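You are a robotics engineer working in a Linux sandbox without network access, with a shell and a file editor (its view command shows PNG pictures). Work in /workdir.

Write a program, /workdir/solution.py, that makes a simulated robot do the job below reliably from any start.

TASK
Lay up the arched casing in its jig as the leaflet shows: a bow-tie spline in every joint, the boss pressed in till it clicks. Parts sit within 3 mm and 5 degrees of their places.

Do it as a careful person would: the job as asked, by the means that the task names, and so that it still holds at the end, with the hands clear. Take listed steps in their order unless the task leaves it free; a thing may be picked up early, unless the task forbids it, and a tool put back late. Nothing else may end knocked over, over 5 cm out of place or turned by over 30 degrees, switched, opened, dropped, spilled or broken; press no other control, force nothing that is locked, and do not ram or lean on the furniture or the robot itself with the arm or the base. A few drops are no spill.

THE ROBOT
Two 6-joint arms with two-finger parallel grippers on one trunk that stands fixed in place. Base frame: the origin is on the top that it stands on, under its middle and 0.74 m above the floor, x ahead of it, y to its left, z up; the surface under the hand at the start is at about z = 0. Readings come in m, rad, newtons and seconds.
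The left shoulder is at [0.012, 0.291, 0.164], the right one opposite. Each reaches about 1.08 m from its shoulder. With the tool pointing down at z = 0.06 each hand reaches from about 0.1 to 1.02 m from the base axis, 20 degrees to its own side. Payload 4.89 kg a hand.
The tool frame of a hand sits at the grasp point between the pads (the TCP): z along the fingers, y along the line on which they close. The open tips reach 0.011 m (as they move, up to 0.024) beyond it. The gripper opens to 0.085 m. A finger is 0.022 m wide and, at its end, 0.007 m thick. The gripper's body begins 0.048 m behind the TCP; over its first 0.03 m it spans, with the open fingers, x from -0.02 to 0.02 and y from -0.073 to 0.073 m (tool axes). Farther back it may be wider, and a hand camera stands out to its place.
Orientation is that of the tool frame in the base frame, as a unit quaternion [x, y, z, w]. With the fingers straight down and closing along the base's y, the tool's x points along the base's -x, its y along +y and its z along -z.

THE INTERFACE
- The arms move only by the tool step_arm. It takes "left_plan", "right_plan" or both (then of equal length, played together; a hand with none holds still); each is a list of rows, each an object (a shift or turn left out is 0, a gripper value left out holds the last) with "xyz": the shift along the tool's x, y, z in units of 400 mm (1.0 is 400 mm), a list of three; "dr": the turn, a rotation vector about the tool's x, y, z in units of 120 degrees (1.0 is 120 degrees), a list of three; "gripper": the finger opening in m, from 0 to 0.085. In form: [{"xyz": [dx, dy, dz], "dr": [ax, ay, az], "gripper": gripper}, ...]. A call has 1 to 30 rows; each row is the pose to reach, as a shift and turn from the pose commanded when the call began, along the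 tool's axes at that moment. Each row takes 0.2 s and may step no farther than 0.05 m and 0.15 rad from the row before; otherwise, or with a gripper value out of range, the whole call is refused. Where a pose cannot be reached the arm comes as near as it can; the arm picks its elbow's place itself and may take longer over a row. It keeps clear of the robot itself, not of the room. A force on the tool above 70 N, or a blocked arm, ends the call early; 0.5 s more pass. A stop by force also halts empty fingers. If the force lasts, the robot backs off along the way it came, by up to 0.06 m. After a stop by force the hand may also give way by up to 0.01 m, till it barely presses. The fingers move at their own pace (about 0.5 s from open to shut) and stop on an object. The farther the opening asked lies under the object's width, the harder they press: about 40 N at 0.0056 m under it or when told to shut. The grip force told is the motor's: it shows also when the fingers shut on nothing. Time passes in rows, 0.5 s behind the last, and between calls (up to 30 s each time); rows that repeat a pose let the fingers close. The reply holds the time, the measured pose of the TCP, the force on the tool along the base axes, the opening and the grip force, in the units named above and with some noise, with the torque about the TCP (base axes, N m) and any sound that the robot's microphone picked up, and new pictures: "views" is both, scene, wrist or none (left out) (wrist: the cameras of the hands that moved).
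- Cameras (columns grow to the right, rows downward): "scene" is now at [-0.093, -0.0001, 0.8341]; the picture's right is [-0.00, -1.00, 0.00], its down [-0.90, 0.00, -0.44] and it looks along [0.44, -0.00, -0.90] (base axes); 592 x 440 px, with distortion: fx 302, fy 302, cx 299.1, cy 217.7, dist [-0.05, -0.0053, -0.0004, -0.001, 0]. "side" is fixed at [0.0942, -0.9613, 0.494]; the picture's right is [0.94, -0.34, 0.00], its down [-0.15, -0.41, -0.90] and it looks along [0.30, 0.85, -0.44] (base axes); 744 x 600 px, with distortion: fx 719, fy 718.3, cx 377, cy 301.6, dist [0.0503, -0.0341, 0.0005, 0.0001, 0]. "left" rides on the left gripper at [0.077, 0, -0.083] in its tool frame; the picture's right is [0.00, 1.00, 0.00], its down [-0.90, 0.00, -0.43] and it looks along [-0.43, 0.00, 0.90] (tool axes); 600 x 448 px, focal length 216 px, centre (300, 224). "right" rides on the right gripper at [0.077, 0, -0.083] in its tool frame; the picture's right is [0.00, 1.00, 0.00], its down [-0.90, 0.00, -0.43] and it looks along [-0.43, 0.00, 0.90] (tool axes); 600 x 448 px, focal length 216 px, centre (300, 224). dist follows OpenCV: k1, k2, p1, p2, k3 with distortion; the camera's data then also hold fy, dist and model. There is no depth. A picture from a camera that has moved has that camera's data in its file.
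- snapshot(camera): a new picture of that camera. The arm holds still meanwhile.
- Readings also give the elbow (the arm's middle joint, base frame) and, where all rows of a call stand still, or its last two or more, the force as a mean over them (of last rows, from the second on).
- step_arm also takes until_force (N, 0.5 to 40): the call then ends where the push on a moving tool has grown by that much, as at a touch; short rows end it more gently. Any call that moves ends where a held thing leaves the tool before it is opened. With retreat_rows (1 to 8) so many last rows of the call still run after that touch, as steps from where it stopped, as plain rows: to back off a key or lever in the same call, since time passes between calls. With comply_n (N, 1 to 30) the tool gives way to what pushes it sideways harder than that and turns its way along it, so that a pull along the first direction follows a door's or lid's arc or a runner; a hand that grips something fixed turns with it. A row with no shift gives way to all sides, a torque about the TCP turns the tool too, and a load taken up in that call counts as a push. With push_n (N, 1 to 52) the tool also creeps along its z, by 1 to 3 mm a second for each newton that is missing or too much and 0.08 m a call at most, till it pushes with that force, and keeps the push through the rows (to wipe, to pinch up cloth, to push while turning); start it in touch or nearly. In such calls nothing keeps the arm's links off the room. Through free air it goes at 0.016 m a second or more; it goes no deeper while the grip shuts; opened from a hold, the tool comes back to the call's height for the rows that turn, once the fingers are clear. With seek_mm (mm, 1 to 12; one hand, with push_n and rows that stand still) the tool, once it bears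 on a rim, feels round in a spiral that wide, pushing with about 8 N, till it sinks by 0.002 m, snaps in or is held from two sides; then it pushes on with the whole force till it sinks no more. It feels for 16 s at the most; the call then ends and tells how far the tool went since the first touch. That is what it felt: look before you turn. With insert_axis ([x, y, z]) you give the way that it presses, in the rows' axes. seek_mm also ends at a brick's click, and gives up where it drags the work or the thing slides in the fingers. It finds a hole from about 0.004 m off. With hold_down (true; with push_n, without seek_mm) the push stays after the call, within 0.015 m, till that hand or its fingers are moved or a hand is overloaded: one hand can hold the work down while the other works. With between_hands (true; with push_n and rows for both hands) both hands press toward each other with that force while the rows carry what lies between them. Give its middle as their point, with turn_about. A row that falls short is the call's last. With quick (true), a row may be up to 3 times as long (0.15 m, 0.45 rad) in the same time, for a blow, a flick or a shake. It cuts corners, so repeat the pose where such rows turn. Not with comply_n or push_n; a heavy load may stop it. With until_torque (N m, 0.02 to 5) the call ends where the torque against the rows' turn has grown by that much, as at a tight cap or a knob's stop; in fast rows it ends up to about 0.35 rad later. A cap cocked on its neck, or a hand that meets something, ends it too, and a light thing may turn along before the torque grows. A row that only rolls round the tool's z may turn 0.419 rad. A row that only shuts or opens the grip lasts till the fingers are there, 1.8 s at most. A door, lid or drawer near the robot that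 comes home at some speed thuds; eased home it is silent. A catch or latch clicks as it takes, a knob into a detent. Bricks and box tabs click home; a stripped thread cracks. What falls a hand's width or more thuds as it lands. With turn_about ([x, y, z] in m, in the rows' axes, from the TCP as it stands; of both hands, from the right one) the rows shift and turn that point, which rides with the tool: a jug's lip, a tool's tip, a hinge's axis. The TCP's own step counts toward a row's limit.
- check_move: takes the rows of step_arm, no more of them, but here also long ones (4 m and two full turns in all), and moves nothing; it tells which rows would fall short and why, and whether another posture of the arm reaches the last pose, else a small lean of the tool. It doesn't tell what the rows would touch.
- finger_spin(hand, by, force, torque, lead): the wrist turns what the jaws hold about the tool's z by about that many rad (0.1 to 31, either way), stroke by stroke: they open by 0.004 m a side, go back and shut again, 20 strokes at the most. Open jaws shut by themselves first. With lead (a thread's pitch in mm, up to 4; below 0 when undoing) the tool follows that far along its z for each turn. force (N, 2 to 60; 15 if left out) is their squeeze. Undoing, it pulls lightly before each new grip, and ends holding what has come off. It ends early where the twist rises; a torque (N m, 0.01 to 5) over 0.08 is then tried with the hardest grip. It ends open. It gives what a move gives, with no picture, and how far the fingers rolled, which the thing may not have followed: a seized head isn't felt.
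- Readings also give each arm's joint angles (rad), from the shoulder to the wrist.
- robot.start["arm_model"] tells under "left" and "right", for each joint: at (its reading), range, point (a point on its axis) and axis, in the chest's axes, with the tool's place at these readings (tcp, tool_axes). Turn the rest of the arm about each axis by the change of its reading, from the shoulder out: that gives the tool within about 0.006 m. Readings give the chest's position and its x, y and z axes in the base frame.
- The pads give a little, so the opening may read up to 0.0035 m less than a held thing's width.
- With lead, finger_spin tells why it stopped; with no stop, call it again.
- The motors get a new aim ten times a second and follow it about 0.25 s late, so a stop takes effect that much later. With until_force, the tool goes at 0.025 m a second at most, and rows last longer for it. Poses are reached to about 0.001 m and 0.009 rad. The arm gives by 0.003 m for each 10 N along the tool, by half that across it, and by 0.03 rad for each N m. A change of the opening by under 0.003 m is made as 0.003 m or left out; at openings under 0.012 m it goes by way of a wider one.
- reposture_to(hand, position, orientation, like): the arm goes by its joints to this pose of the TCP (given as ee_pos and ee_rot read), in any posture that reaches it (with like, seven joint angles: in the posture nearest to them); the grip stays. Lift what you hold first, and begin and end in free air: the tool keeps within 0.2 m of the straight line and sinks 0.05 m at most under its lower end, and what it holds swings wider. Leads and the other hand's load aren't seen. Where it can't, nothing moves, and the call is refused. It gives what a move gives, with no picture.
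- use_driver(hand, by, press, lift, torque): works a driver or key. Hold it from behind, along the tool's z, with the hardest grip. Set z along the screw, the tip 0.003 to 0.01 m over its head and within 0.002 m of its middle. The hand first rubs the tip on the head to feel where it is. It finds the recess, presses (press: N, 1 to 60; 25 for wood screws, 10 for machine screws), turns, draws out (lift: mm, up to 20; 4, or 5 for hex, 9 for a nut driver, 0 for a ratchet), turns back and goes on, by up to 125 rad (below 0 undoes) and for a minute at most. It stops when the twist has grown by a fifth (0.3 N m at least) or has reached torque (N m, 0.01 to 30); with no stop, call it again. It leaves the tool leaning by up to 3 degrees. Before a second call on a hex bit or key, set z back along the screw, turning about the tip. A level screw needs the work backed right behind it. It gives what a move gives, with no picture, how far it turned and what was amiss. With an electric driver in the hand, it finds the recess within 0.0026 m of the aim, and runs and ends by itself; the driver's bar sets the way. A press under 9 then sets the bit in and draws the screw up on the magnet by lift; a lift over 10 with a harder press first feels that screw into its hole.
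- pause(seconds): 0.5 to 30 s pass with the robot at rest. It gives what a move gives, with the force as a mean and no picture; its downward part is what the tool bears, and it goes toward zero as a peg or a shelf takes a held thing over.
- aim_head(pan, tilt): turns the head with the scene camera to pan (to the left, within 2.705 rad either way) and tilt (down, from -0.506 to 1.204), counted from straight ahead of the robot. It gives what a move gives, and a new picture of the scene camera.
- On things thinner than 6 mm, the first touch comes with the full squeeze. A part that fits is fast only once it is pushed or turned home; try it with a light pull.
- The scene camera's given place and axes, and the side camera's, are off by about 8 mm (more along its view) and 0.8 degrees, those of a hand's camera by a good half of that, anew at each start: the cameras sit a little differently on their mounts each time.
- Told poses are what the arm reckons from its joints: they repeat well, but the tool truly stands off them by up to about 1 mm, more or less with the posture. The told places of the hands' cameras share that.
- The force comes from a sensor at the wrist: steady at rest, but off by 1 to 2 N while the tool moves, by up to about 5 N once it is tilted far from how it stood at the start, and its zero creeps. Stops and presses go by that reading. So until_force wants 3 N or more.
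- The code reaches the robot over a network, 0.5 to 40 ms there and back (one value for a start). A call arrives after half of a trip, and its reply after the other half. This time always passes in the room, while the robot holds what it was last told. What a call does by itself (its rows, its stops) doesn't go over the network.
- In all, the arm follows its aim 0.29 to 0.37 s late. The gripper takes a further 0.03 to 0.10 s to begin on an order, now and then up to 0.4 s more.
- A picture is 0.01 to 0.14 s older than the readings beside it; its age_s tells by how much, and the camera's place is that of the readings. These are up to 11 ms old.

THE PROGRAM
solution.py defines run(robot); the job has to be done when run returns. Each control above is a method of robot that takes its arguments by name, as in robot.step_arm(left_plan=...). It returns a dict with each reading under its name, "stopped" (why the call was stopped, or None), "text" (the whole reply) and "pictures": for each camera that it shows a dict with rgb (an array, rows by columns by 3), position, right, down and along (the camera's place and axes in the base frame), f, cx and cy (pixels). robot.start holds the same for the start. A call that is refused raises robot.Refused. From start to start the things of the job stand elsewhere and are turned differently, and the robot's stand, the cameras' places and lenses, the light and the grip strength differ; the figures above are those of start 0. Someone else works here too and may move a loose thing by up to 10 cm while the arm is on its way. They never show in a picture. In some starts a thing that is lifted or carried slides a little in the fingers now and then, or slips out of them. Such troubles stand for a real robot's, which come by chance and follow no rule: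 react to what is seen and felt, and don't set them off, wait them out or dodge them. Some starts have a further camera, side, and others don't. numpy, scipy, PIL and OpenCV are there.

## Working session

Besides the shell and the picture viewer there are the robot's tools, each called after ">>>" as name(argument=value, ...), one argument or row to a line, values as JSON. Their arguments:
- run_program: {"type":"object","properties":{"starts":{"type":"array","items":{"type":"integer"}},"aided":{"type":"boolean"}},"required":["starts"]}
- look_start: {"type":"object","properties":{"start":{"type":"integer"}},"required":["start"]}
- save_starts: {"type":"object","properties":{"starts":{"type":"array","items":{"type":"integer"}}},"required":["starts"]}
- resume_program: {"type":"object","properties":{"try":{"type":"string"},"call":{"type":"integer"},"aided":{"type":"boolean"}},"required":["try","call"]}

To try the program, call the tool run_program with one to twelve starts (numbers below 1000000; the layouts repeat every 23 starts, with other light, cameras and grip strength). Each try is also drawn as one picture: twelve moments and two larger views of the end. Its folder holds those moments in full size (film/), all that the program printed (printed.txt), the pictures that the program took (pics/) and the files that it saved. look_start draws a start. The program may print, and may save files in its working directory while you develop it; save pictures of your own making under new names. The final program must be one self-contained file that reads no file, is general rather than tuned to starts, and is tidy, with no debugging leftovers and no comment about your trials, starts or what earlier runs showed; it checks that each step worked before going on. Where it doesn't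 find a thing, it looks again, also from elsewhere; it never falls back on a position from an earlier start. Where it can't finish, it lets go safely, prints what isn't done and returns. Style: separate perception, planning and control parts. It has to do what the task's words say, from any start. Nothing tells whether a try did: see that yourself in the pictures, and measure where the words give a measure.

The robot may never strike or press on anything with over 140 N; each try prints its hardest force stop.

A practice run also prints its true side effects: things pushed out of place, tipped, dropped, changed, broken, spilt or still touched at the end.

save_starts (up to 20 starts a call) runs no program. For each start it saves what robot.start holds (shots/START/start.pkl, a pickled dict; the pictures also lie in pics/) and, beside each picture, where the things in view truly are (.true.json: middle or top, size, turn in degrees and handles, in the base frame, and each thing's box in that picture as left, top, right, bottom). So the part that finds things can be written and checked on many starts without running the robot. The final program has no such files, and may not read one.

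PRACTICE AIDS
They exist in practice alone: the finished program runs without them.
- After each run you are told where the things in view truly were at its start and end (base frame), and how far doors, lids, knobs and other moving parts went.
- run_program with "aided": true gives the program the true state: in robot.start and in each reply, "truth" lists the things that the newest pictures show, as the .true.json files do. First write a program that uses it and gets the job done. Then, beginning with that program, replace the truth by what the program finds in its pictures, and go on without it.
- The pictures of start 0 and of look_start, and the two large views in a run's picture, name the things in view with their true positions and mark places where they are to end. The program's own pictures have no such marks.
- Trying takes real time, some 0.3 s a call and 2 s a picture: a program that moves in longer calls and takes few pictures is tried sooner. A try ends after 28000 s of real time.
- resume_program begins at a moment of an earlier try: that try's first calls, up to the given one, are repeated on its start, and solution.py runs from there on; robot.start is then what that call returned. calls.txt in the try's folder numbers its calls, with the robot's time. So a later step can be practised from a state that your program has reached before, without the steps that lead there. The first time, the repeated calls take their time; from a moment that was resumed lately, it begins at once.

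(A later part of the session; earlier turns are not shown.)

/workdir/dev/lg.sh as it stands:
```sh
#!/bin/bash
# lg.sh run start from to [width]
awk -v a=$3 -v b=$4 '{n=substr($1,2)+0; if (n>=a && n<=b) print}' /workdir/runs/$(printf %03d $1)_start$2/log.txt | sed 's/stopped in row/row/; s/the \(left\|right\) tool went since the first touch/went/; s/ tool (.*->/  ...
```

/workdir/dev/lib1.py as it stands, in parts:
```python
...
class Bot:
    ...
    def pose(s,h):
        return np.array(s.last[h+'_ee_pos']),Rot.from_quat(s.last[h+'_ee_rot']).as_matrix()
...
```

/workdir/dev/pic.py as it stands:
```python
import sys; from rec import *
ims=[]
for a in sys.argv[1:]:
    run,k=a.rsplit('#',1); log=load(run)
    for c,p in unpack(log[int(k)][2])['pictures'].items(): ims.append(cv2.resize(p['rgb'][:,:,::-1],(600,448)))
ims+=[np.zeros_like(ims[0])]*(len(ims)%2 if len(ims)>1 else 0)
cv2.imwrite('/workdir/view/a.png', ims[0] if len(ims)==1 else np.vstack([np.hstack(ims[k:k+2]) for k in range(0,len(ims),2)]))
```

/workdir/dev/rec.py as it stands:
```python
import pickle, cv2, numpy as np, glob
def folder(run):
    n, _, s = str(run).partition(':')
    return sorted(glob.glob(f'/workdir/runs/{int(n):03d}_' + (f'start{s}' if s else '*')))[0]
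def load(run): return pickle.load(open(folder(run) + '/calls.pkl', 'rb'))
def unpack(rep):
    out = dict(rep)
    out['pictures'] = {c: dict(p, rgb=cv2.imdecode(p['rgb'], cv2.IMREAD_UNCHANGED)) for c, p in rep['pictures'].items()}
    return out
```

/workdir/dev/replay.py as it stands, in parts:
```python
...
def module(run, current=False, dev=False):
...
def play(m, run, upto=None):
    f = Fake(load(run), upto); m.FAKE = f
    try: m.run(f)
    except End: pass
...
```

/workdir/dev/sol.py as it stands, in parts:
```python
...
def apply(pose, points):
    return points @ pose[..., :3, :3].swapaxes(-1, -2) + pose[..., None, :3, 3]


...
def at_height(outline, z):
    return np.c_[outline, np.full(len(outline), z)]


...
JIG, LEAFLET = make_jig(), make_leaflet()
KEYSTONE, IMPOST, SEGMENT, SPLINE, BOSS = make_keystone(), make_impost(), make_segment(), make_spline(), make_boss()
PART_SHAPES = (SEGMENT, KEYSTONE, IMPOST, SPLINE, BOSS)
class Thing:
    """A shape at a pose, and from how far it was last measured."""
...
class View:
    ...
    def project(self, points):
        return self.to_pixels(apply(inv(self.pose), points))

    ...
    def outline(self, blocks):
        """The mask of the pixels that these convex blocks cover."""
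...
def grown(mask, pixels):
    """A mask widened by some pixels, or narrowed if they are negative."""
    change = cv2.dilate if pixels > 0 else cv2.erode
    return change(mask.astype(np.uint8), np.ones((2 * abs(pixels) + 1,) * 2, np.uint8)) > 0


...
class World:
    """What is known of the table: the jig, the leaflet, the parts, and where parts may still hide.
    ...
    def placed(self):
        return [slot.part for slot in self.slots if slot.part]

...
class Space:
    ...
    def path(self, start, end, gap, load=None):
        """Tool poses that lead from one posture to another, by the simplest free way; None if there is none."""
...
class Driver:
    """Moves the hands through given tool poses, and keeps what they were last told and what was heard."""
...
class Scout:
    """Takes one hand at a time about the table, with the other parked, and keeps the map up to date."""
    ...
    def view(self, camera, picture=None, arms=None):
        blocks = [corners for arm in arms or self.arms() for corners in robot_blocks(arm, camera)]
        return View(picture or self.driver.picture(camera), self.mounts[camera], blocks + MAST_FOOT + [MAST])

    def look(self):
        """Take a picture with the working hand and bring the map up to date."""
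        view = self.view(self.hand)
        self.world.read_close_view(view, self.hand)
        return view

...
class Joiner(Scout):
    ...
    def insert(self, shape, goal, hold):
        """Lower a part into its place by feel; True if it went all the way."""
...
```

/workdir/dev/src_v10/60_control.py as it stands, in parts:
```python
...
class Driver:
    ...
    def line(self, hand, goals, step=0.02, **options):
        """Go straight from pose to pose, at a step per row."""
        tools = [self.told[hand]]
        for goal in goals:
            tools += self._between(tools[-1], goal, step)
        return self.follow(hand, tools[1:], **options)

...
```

View /workdir/view/a.png

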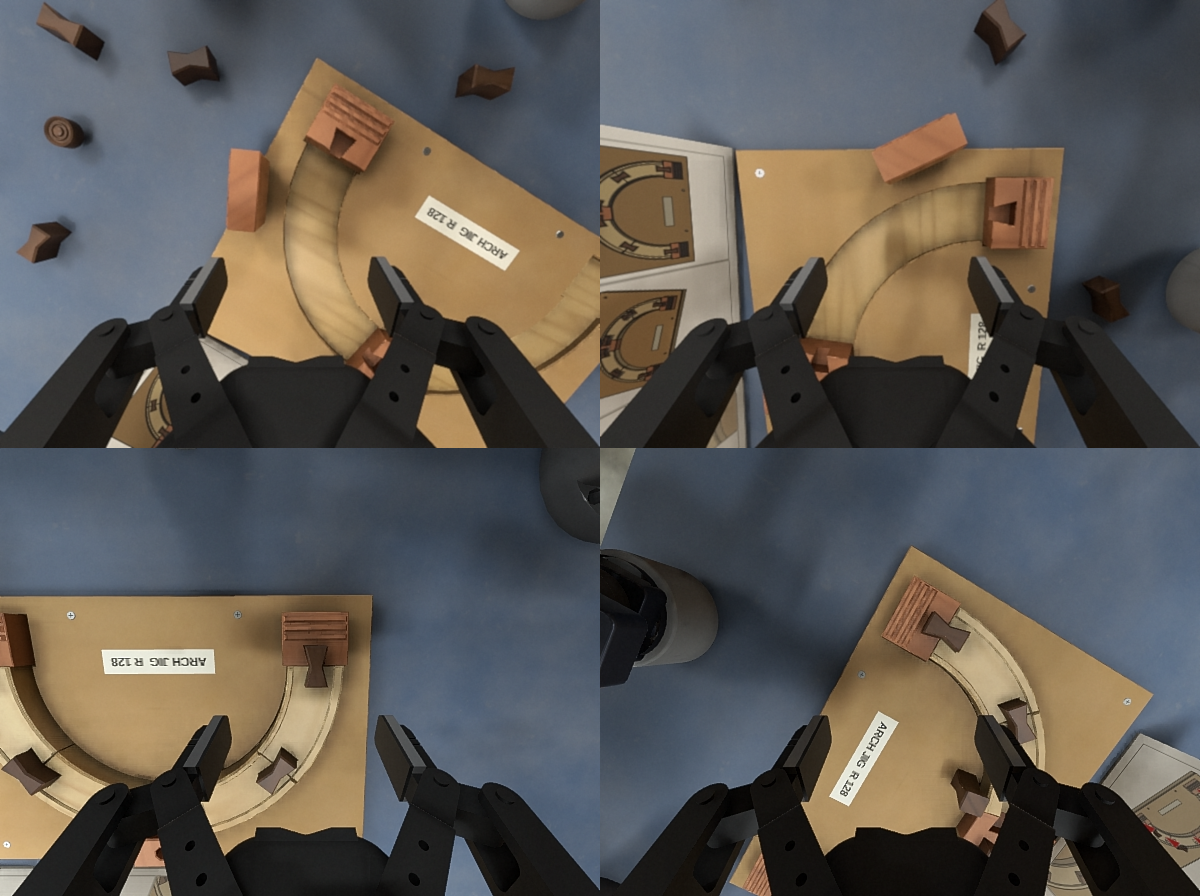

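```bash
cd /workdir/dev; cat hist.py; cat > drops.py <<'E'
import sys,re,glob; sys.path.insert(0,'.')
from rec import *
for run in sys.argv[1:]:
  for f in sorted(glob.glob(f'/workdir/runs/{int(run):03d}_start*')):
    log=pickle.load(open(f+'/calls.pkl','rb')); txt=open(f+'/log.txt').read()
    sab=[int(x) for x in re.findall(r'#(\d+) SABOTAGE',txt)]
    for k in map(int,re.findall(r'#(\d+) SETBACK a part slipped',txt)):
        j=k
        h=None
        while not any(log[j][0]=='step_arm' and log[j][2][x+'_gripper_force']>5 and log[j][2][x+'_finger_gap']>0.008 for x in ('left','right')): j-=1
        h='left' if 'left_plan' in log[j][1] else 'right'
        def st(r): return {(t['name'][:3],tuple(np.round(np.array(t['centre'])*1000).astype(int).tolist()),t['yaw'],t['tilt']) for t in r.get('truth',[])}
        nxt=j+1
        while log[nxt][0]!='step_arm': nxt+=1
        last=nxt+1
        while log[last][0]!='snapshot': last+=1
        print(f[-11:],k,'SAB ' if any(k-3<=s<=k for s in sab) else 'real',log[j][2][h+'_ee_pos'],'->',log[nxt][2][h+'_ee_pos'],len(log[nxt][1].get(h+'_plan',[])),[x for x in st(log[last][2])-st(log[j][2])],re.findall('heard.*',log[nxt][2]['text']))
E
python drops.py 11 12
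```

```text
import sys
from rec import *
log=load(sys.argv[1]); a,b=int(sys.argv[2]),int(sys.argv[3]); prev=[]
for k in range(max(a-1,0),min(b+1,len(log))):
    name,kw,r=log[k]; cur=[(t['name'].split()[-1],[int(round(c*1000)) for c in t['centre']],t['yaw'],t['tilt']) for t in r.get('truth') or []]
    h='left' if 'left_plan' in kw else 'right'
    ch=[c for c in cur if c not in prev]
    if k>=a: print(k,name,r.get(h+'_ee_pos') or '',r.get(h+'_finger_gap') or '',ch if len(ch)<5 else len(ch))
    prev=prev+cur if name=='snapshot' else (cur or prev)
011_start20 130 real [0.2686, 0.4348, 0.0896] -> [0.2875, 0.37, 0.0952] 20 [('cur', (299, 414, 11), 106.0, 0)] []
012_start12 95 SAB  [0.3782, -0.2069, 0.1093] -> [0.2663, -0.0968, 0.1092] 18 [('ree', (285, -108, 35), 152.0, 0)] []
012_start12 122 SAB  [0.4074, 0.269, 0.0889] -> [0.3634, -0.0943, 0.1038] 16 [('cur', (367, -58, 46), -104.0, 18), ('tap', (422, -30, 33), -90.0, 0)] []
012_start12 154 SAB  [0.0534, 0.1674, 0.0893] -> [0.238, 0.0861, 0.096] 20 [('lea', (603, 5, 133), -89.0, 0), ('cur', (235, 102, 51), 63.0, 0)] []
012_start12 211 SAB  [0.1961, 0.3088, 0.0909] -> [0.3653, 0.0929, 0.1065] 19 [('lea', (603, 5, 133), -89.0, 0), ('cur', (308, 111, 29), -21.0, 0), ('cur', (373, 94, 49), -36.0, 14)] []
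012_start14 48 SAB  [0.1048, -0.0684, 0.0895] -> [0.3212, 0.0387, 0.1022] 22 [('tap', (309, 37, 39), -157.0, 0), ('lea', (619, 104, 133), -93.0, 0)] []
012_start14 179 SAB  [0.353, 0.2932, 0.1017] -> [0.3812, 0.1831, 0.1071] 14 [('cur', (308, 210, 29), -21.0, 0), ('cur', (382, 184, 47), -49.0, 11)] []
012_start14 303 SAB  [0.2597, -0.1567, 0.0856] -> [0.3281, -0.2206, 0.0856] 6 [('bow', (301, -194, 12), -91.0, 0)] []
012_start16 69 real [0.383, -0.2377, 0.0873] -> [0.3538, -0.1904, 0.092] 20 [('ree', (352, -205, 11), 100.0, 0)] []
012_start16 98 SAB  [0.6205, -0.239, 0.088] -> [0.2831, -0.1051, 0.2198] 22 [('ree', (321, -131, 48), -156.0, 90)] ['heard: thud']
012_start19 88 SAB  [0.5544, -0.4249, 0.0869] -> [0.4378, -0.2725, 0.1095] 19 [('ree', (419, -297, 11), 144.0, 0)] []
012_start19 134 SAB  [0.2779, 0.3441, 0.0884] -> [0.3536, -0.1025, 0.1035] 18 [('cur', (348, -89, 35), 162.0, 0), ('lea', (610, -67, 133), -90.0, 0)] []
012_start19 145 real [0.3468, -0.0931, 0.1126] -> [0.3101, -0.1744, 0.1067] 6 [('cur', (356, -112, 34), -146.0, 8)] []
012_start19 195 real [0.5588, 0.3068, 0.029] -> [0.5588, 0.3067, 0.0894] 5 [('cur', (541, 300, 11), -128.0, 0)] []
012_start19 244 SAB  [0.1968, -0.2812, 0.0951] -> [0.2417, -0.2126, 0.1164] 13 [('bow', (340, -285, 12), 77.0, 0), ('lea', (610, -67, 133), -90.0, 0)] []
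012_start19 313 SAB  [0.3379, -0.5434, 0.0958] -> [0.3556, 0.0361, 0.1229] 23 [('bow', (358, 3, 42), -83.0, 90), ('lea', (610, -67, 133), -90.0, 0)] []
```

```bash
cd /workdir/dev; ./lg.sh 12 19 310 338 200; ./lg.sh 12 19 396 460 160 | grep -v "  look" | head -30;  python pic.py '12:19#315' '12:19#317' '12:19#394' '12:19#368'
```

```text
#311 SABOTAGE
#313 SETBACK a part slipped out of the fingers
#313 FIND MISSING ['spline'] [0.3 0.1 0.1]
#315 look right 3 known, lacking ['spline'] strays 0
#315 on jig spline: (204.9,110.5,31.9 yaw-25.4 tilt89.1)
#315 SEAT spline (308.5,-453.6,0.0 yaw-2.0 tilt0.0) right w0.0166 cost 1.6 lean 0 -> (256.1,124.2,30.0 yaw90.0 tilt0.0)
#319 look right 4 known, lacking [] strays 0
#327 hold [ 0.3 -0. 0.2]mm [ 0. 0. -0.]deg
#327 goal [-0.2 0.4 0.2]mm [-0. 0. 0.1]deg
#330 insert True [ 0. 0.4 -0.1]mm [-0. -0. 0.3]deg
#333 inspect bottom left spline [-0.2 0.4 0. ]mm [-0.1 -0. -0. ]deg True
#333 == middle left spline t=582.1
#333 SEAT spline (172.1,-151.0,0.0 yaw28.3 tilt0.0) left w0.036 cost 7.0 lean 10 -> (356.1,87.3,30.0 yaw49.5 tilt0.0)
#396 look right 1 known, lacking ['spline'] strays 0
#396 SETBACK no spline can be reached
#396 FIND MISSING ['spline'] None
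#401 look right 1 known, lacking ['spline'] strays 0
#406 look right 1 known, lacking ['spline'] strays 0
#408 look right 1 known, lacking ['spline'] strays 0
#412 look right 1 known, lacking ['spline'] strays 0
#416 look right 1 known, lacking ['spline'] strays 0
#419 look right 1 known, lacking ['spline'] strays 0
#419 on jig spline: (239.8,-74.7,37.3 yaw-114.7 tilt89.0)
#419 SHIFT spline (239.8,-74.7,37.3 yaw-114.7 tilt89.0) right w0.036 cost 13.1 lean 30 -> (379.8,-318.7,0.0 yaw155.3 tilt0.0)
#422 look right 1 known, lacking ['spline'] strays 0
#422 SETBACK a part is not where it was
#422 FIND MISSING ['spline'] [ 0.3 -0.1 0. ]
#424 look right 1 known, lacking ['spline'] strays 0
#424 on jig spline: (251.4,-61.3,41.6 yaw0.1 tilt90.0)
#424 SHIFT spline (251.4,-61.3,41.6 yaw0.1 tilt90.0) left w0.0166 cost 8.5 lean 45 -> (349.8,261.3,0.0 yaw0.1 tilt0.0)
#432 look left 2 known, lacking [] strays 0
#438 look left 2 known, lacking [] strays 1
#438 SETBACK the fingers did not shut on the part
#438 SHIFT spline (252.5,-61.5,42.3 yaw-0.5 tilt88.3) left w0.0166 cost 8.5 lean 45 -> (349.8,261.3,0.0 yaw-0.5 tilt0.0)
#441 look left 2 known, lacking [] strays 1
#447 look left 2 known, lacking [] strays 1
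#447 SETBACK the fingers did not shut on the part
#447 SHIFT spline (253.1,-61.4,43.0 yaw0.6 tilt87.2) left w0.0166 cost 8.9 lean 39 -> (349.8,261.3,0.0 yaw0.6 tilt0.0)
#451 look left 2 known, lacking [] strays 0
#457 look left 2 known, lacking [] strays 0
#457 SETBACK the fingers did not shut on the part
#457 SHIFT spline (253.1,-61.4,43.0 yaw0.6 tilt87.2) left w0.0166 cost 9.3 lean 52 -> (349.8,261.3,0.0 yaw0.6 tilt0.0)
```

View /workdir/view/a.png

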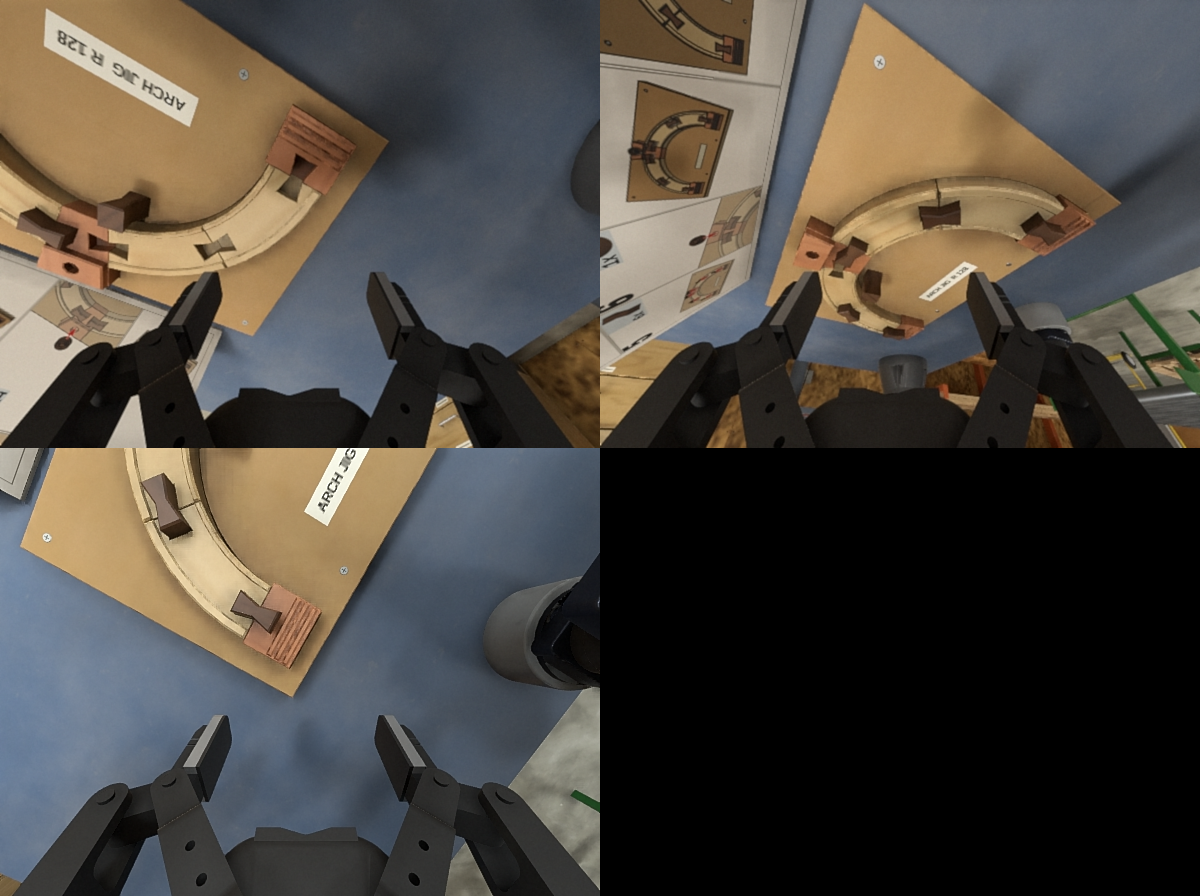

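```bash
cd /workdir/dev; cat > grab.py <<'E'
"""Replay a run with its own code and store (call, hand, picture, mount, arms, world) for each look."""
import sys; sys.path.insert(0,'/workdir/dev')
from replay import *
import io
def state(w):
    return dict(table=w.table,jig=w.jig.pose.copy(),leaflet=w.leaflet.pose.copy(),slots=[None if s.part is None else s.part.pose.copy() for s in w.slots],
                loose=[(p.shape.name,p.pose.copy(),p.seen_from) for p in w.loose],upset=[s.name for s in w.upset],blue={k:list(v) for k,v in w.blue.items()},bare=w.bare.copy())
if __name__=='__main__':
  for run in sys.argv[1:]:
    m=module(run); out=[]; f=m.Scout.look
    def g(s):
        st=state(s.world) ; k=m.FAKE.k+1
        out.append(dict(k=k,hand=s.hand,mount=s.mounts[s.hand].copy(),state=st)); return f(s)
    m.Scout.look=g; play(m,run)
    pickle.dump(out,open(f'/workdir/dev/data/looks_{run}.pkl','wb')); print(run,len(out))
E
cat > lk.py <<'E'
import sys; sys.path.insert(0,'/workdir/dev')
from rec import *
from sol import *
SH={s.name:s for s in PART_SHAPES}
def world(st):
    w=World(st['table'],Thing(JIG,st['jig']),Thing(LEAFLET,st['leaflet']))
    for s,p in zip(w.slots,st['slots']): s.part=None if p is None else Thing(s.shape,p.copy())
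    w.loose=[Thing(SH[n],p.copy(),d) for n,p,d in st['loose']]; w.upset={SH[n] for n in st['upset']}; w.blue={k:list(v) for k,v in st['blue'].items()}; w.bare=st['bare'].copy()
    return w
_C={}
def looks(run): return {l['k']:l for l in pickle.load(open(f'/workdir/dev/data/looks_{run}.pkl','rb'))}
def get(run,k):
    if run not in _C: _C.clear(); _C[run]=(load(run),looks(run))
    log,L=_C[run]; l=L[k]; j=k-1
    while log[j][0]!='step_arm': j-=1
    class R: start=log[j][2]
    s=Scout(Driver(R)); s.mounts[l['hand']]=l['mount']; rep=unpack(log[k][2])
    return world(l['state']),s.view(l['hand'],rep['pictures'][l['hand']]),l['hand'],rep.get('truth',[])
def rgb(view): return np.clip(view.light**(1/2.2)-10,0,255).astype(np.uint8).copy()
def draw(img,view,thing,col=(0,255,0),z=1,o=(0,0)):
    cv2.polylines(img,np.round((view.project(apply(thing.pose,thing.shape.edges))+0.5-o)*z*16).astype(np.int32),False,col,1,cv2.LINE_AA,4)
def sheet(ims,n,name='a'):
    ims=list(ims)
    while len(ims)%n: ims.append(ims[0]*0)
    cv2.imwrite(f'/workdir/view/{name}.png',np.vstack([np.hstack(ims[i:i+n]) for i in range(0,len(ims),n)])[...,::-1])
E
(python grab.py 12:19 > /tmp/a.txt & python grab.py 12:16 12:12 12:14 > /tmp/b.txt; wait); cat /tmp/a.txt /tmp/b.txt; python - <<'E'
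from lk import *
ims=[]
for run,k in (('12:19',315),('12:19',394),('12:19',424),('12:14',max(looks('12:14'))),('12:12',max(looks('12:12'))),('12:16',102)):
    w,v,h,t=get(run,k); on=(v.outline(w.jig.blocks)>0)&~v.covered
    d=np.median(v.colour[...,0][on])-v.colour[...,0]
    im=rgb(v); m=np.clip((d-0.35)/0.1,-1,1)*on
    o=np.zeros_like(im); o[...,0]=np.clip(m,0,1)*255; o[...,2]=np.clip(-m,0,1)*120; o[...,1]=(d>0.7)*on*255
    ims+=[cv2.resize(im,None,fx=.5,fy=.5,interpolation=cv2.INTER_AREA),cv2.resize(o,None,fx=.5,fy=.5,interpolation=cv2.INTER_AREA)]
sheet(ims,4)
E
```

```text
Stopped: at the top left spline, the fingers did not shut on the part.
Not done: top left spline, boss.
12:19 73
Stopped: at the left impost, no impost can be reached.
Not done: left impost, lower right segment, upper right segment, lower left segment, upper left segment, bottom right spline, middle right spline, top right spline, bottom left spline, middle left spline, top left spline, boss.
12:16 29
The casing is laid up, and the boss is home.
12:12 25
The casing is laid up, and the boss is home.
12:14 26
```

View /workdir/view/a.png

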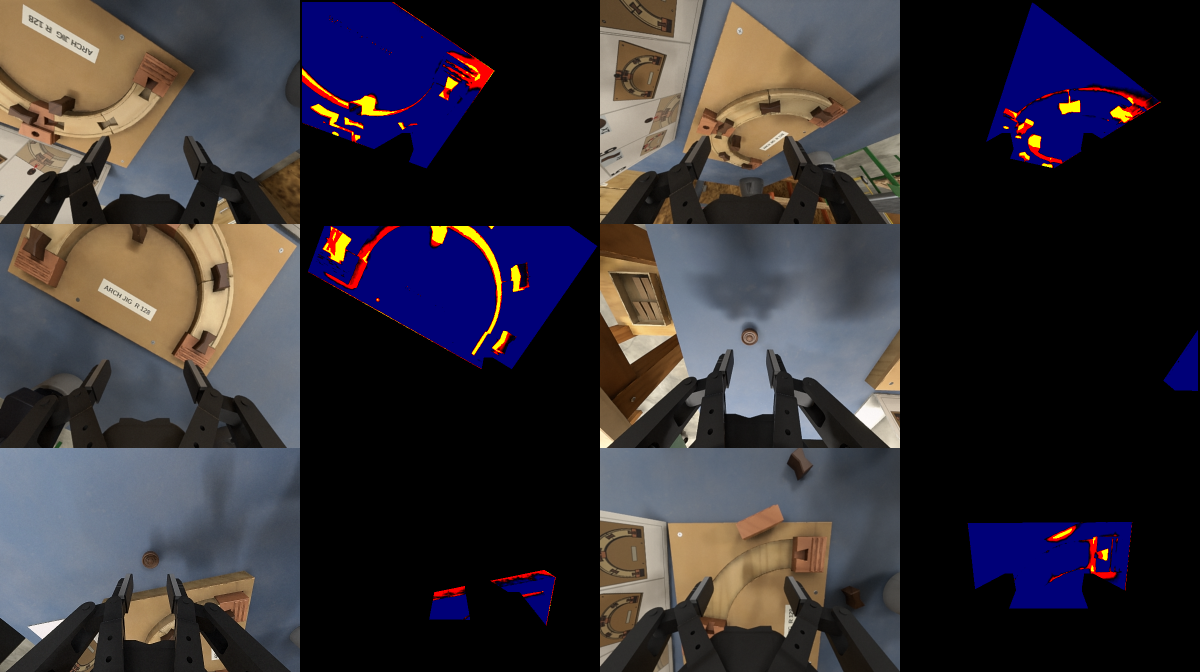

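```bash
cd /workdir/dev; python - <<'E'
from lk import *
ims=[]
for run,k in (('12:19',315),('12:19',394),('12:19',424),('12:12',97),('12:12',max(looks('12:12'))),('12:16',102)):
    k=min(looks(run),key=lambda j:abs(j-k))
    w,v,h,t=get(run,k); on=(v.outline(w.jig.blocks)>0)&~v.covered
    red=v.colour@np.float32([1,-2,1]); d=red-np.median(red[on]); print(np.median(red[on]))
    im=rgb(v); m=np.clip((d-0.25)/0.1,-1,1)*grown(on,20)
    o=np.zeros_like(im); o[...,0]=np.clip(m,0,1)*255; o[...,2]=np.clip(-m,0,1)*120; o[...,1]=(d>0.45)*on*255
    ims+=[cv2.resize(im,None,fx=.5,fy=.5,interpolation=cv2.INTER_AREA),cv2.resize(o,None,fx=.5,fy=.5,interpolation=cv2.INTER_AREA)]
sheet(ims,4)
E
```

```text
-0.1617117
-0.17000031
-0.16346312
-0.13802314
-0.15557766
-0.1700356
```

View /workdir/view/a.png

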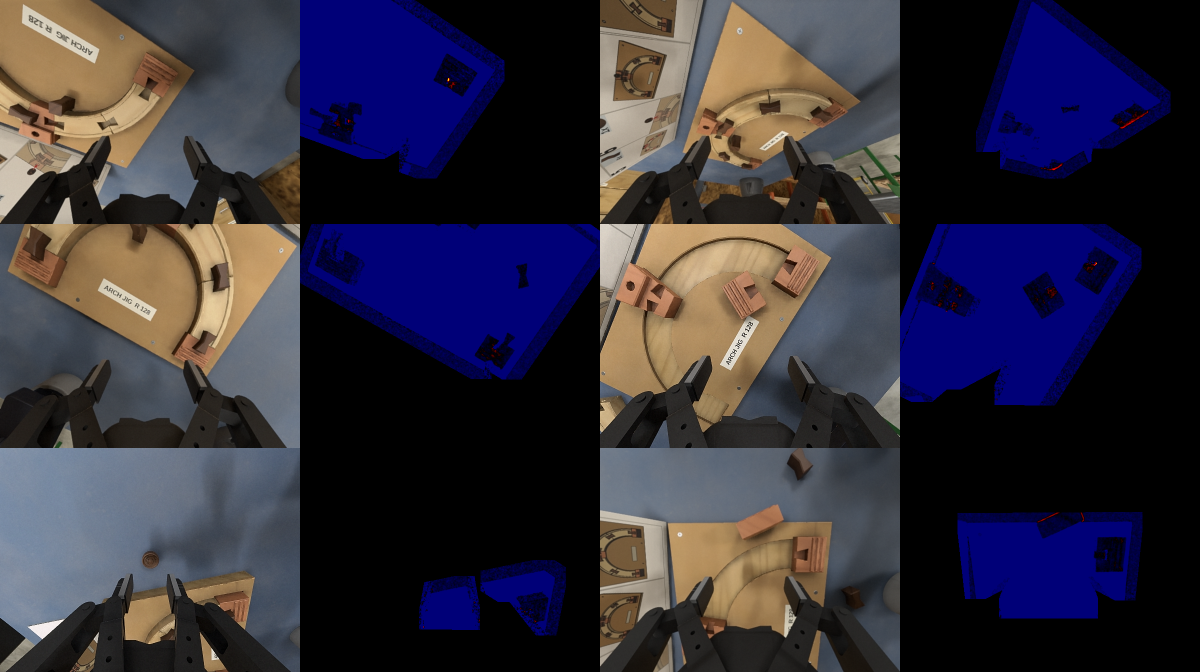

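```bash
cd /workdir/dev; python - <<'E'
from lk import *
rng=np.random.default_rng(0); P=[np.full((400,400,3),255,np.uint8) for _ in range(3)]
col={'jig':(0,0,0),'segment':(0,160,0),'keystone':(255,0,0),'impost':(255,140,0),'spline':(0,0,255),'table':(0,200,200)}
pts=[]
for run,ks in (('12:19',(315,356,358,360,362,392,394,424,432)),('12:14',range(170,330)),('12:12',range(150,330))):
  for k in [k for k in looks(run) if k in ks]:
    w,v,h,t=get(run,k); on=(v.outline(w.jig.blocks)>0)&~v.covered
    if on.sum()<20000: continue
    ref=np.median(v.colour[on],0); taken=v.covered.copy()
    for th in sorted(w.placed(),key=lambda p:p.shape is not SPLINE)+[w.jig]:
        blocks=th.blocks if th.shape is not SPLINE else [np.c_[b[:,:2],np.maximum(b[:,2],0.04)] for b in th.blocks]
        o=v.outline(blocks)>0; m=grown(o,-2)&~taken; taken|=grown(o,2)
        c=v.colour[m]-ref
        if len(c): pts+=[(th.shape.name,x) for x in c[rng.integers(0,len(c),25 if th.shape is not JIG else 80)]]
    m=~taken&(v.outline([at_height(w.table,0)])>0)&(v.warmth<0); c=v.colour[m]-ref; pts+=[('table',x) for x in c[rng.integers(0,len(c),30)]]
for i in rng.permutation(len(pts)):
    n,c=pts[i]
    for im,(x,y) in zip(P,(((c[0]-c[1])*400+200,200-(c[1]-c[2])*250),((c[0]-2*c[1]+c[2])*400+150,100-c[1]*130),((c[0]-c[1])*400+200,100-c[1]*130))):
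        cv2.circle(im,(int(x),int(y)),1,col[n],-1)
for im in P:
    for a in range(0,400,40): cv2.line(im,(a,395),(a,400),(0,0,0)); cv2.line(im,(0,a),(5,a),(0,0,0))
sheet(P,3)
E
```

```text
(no output)
```

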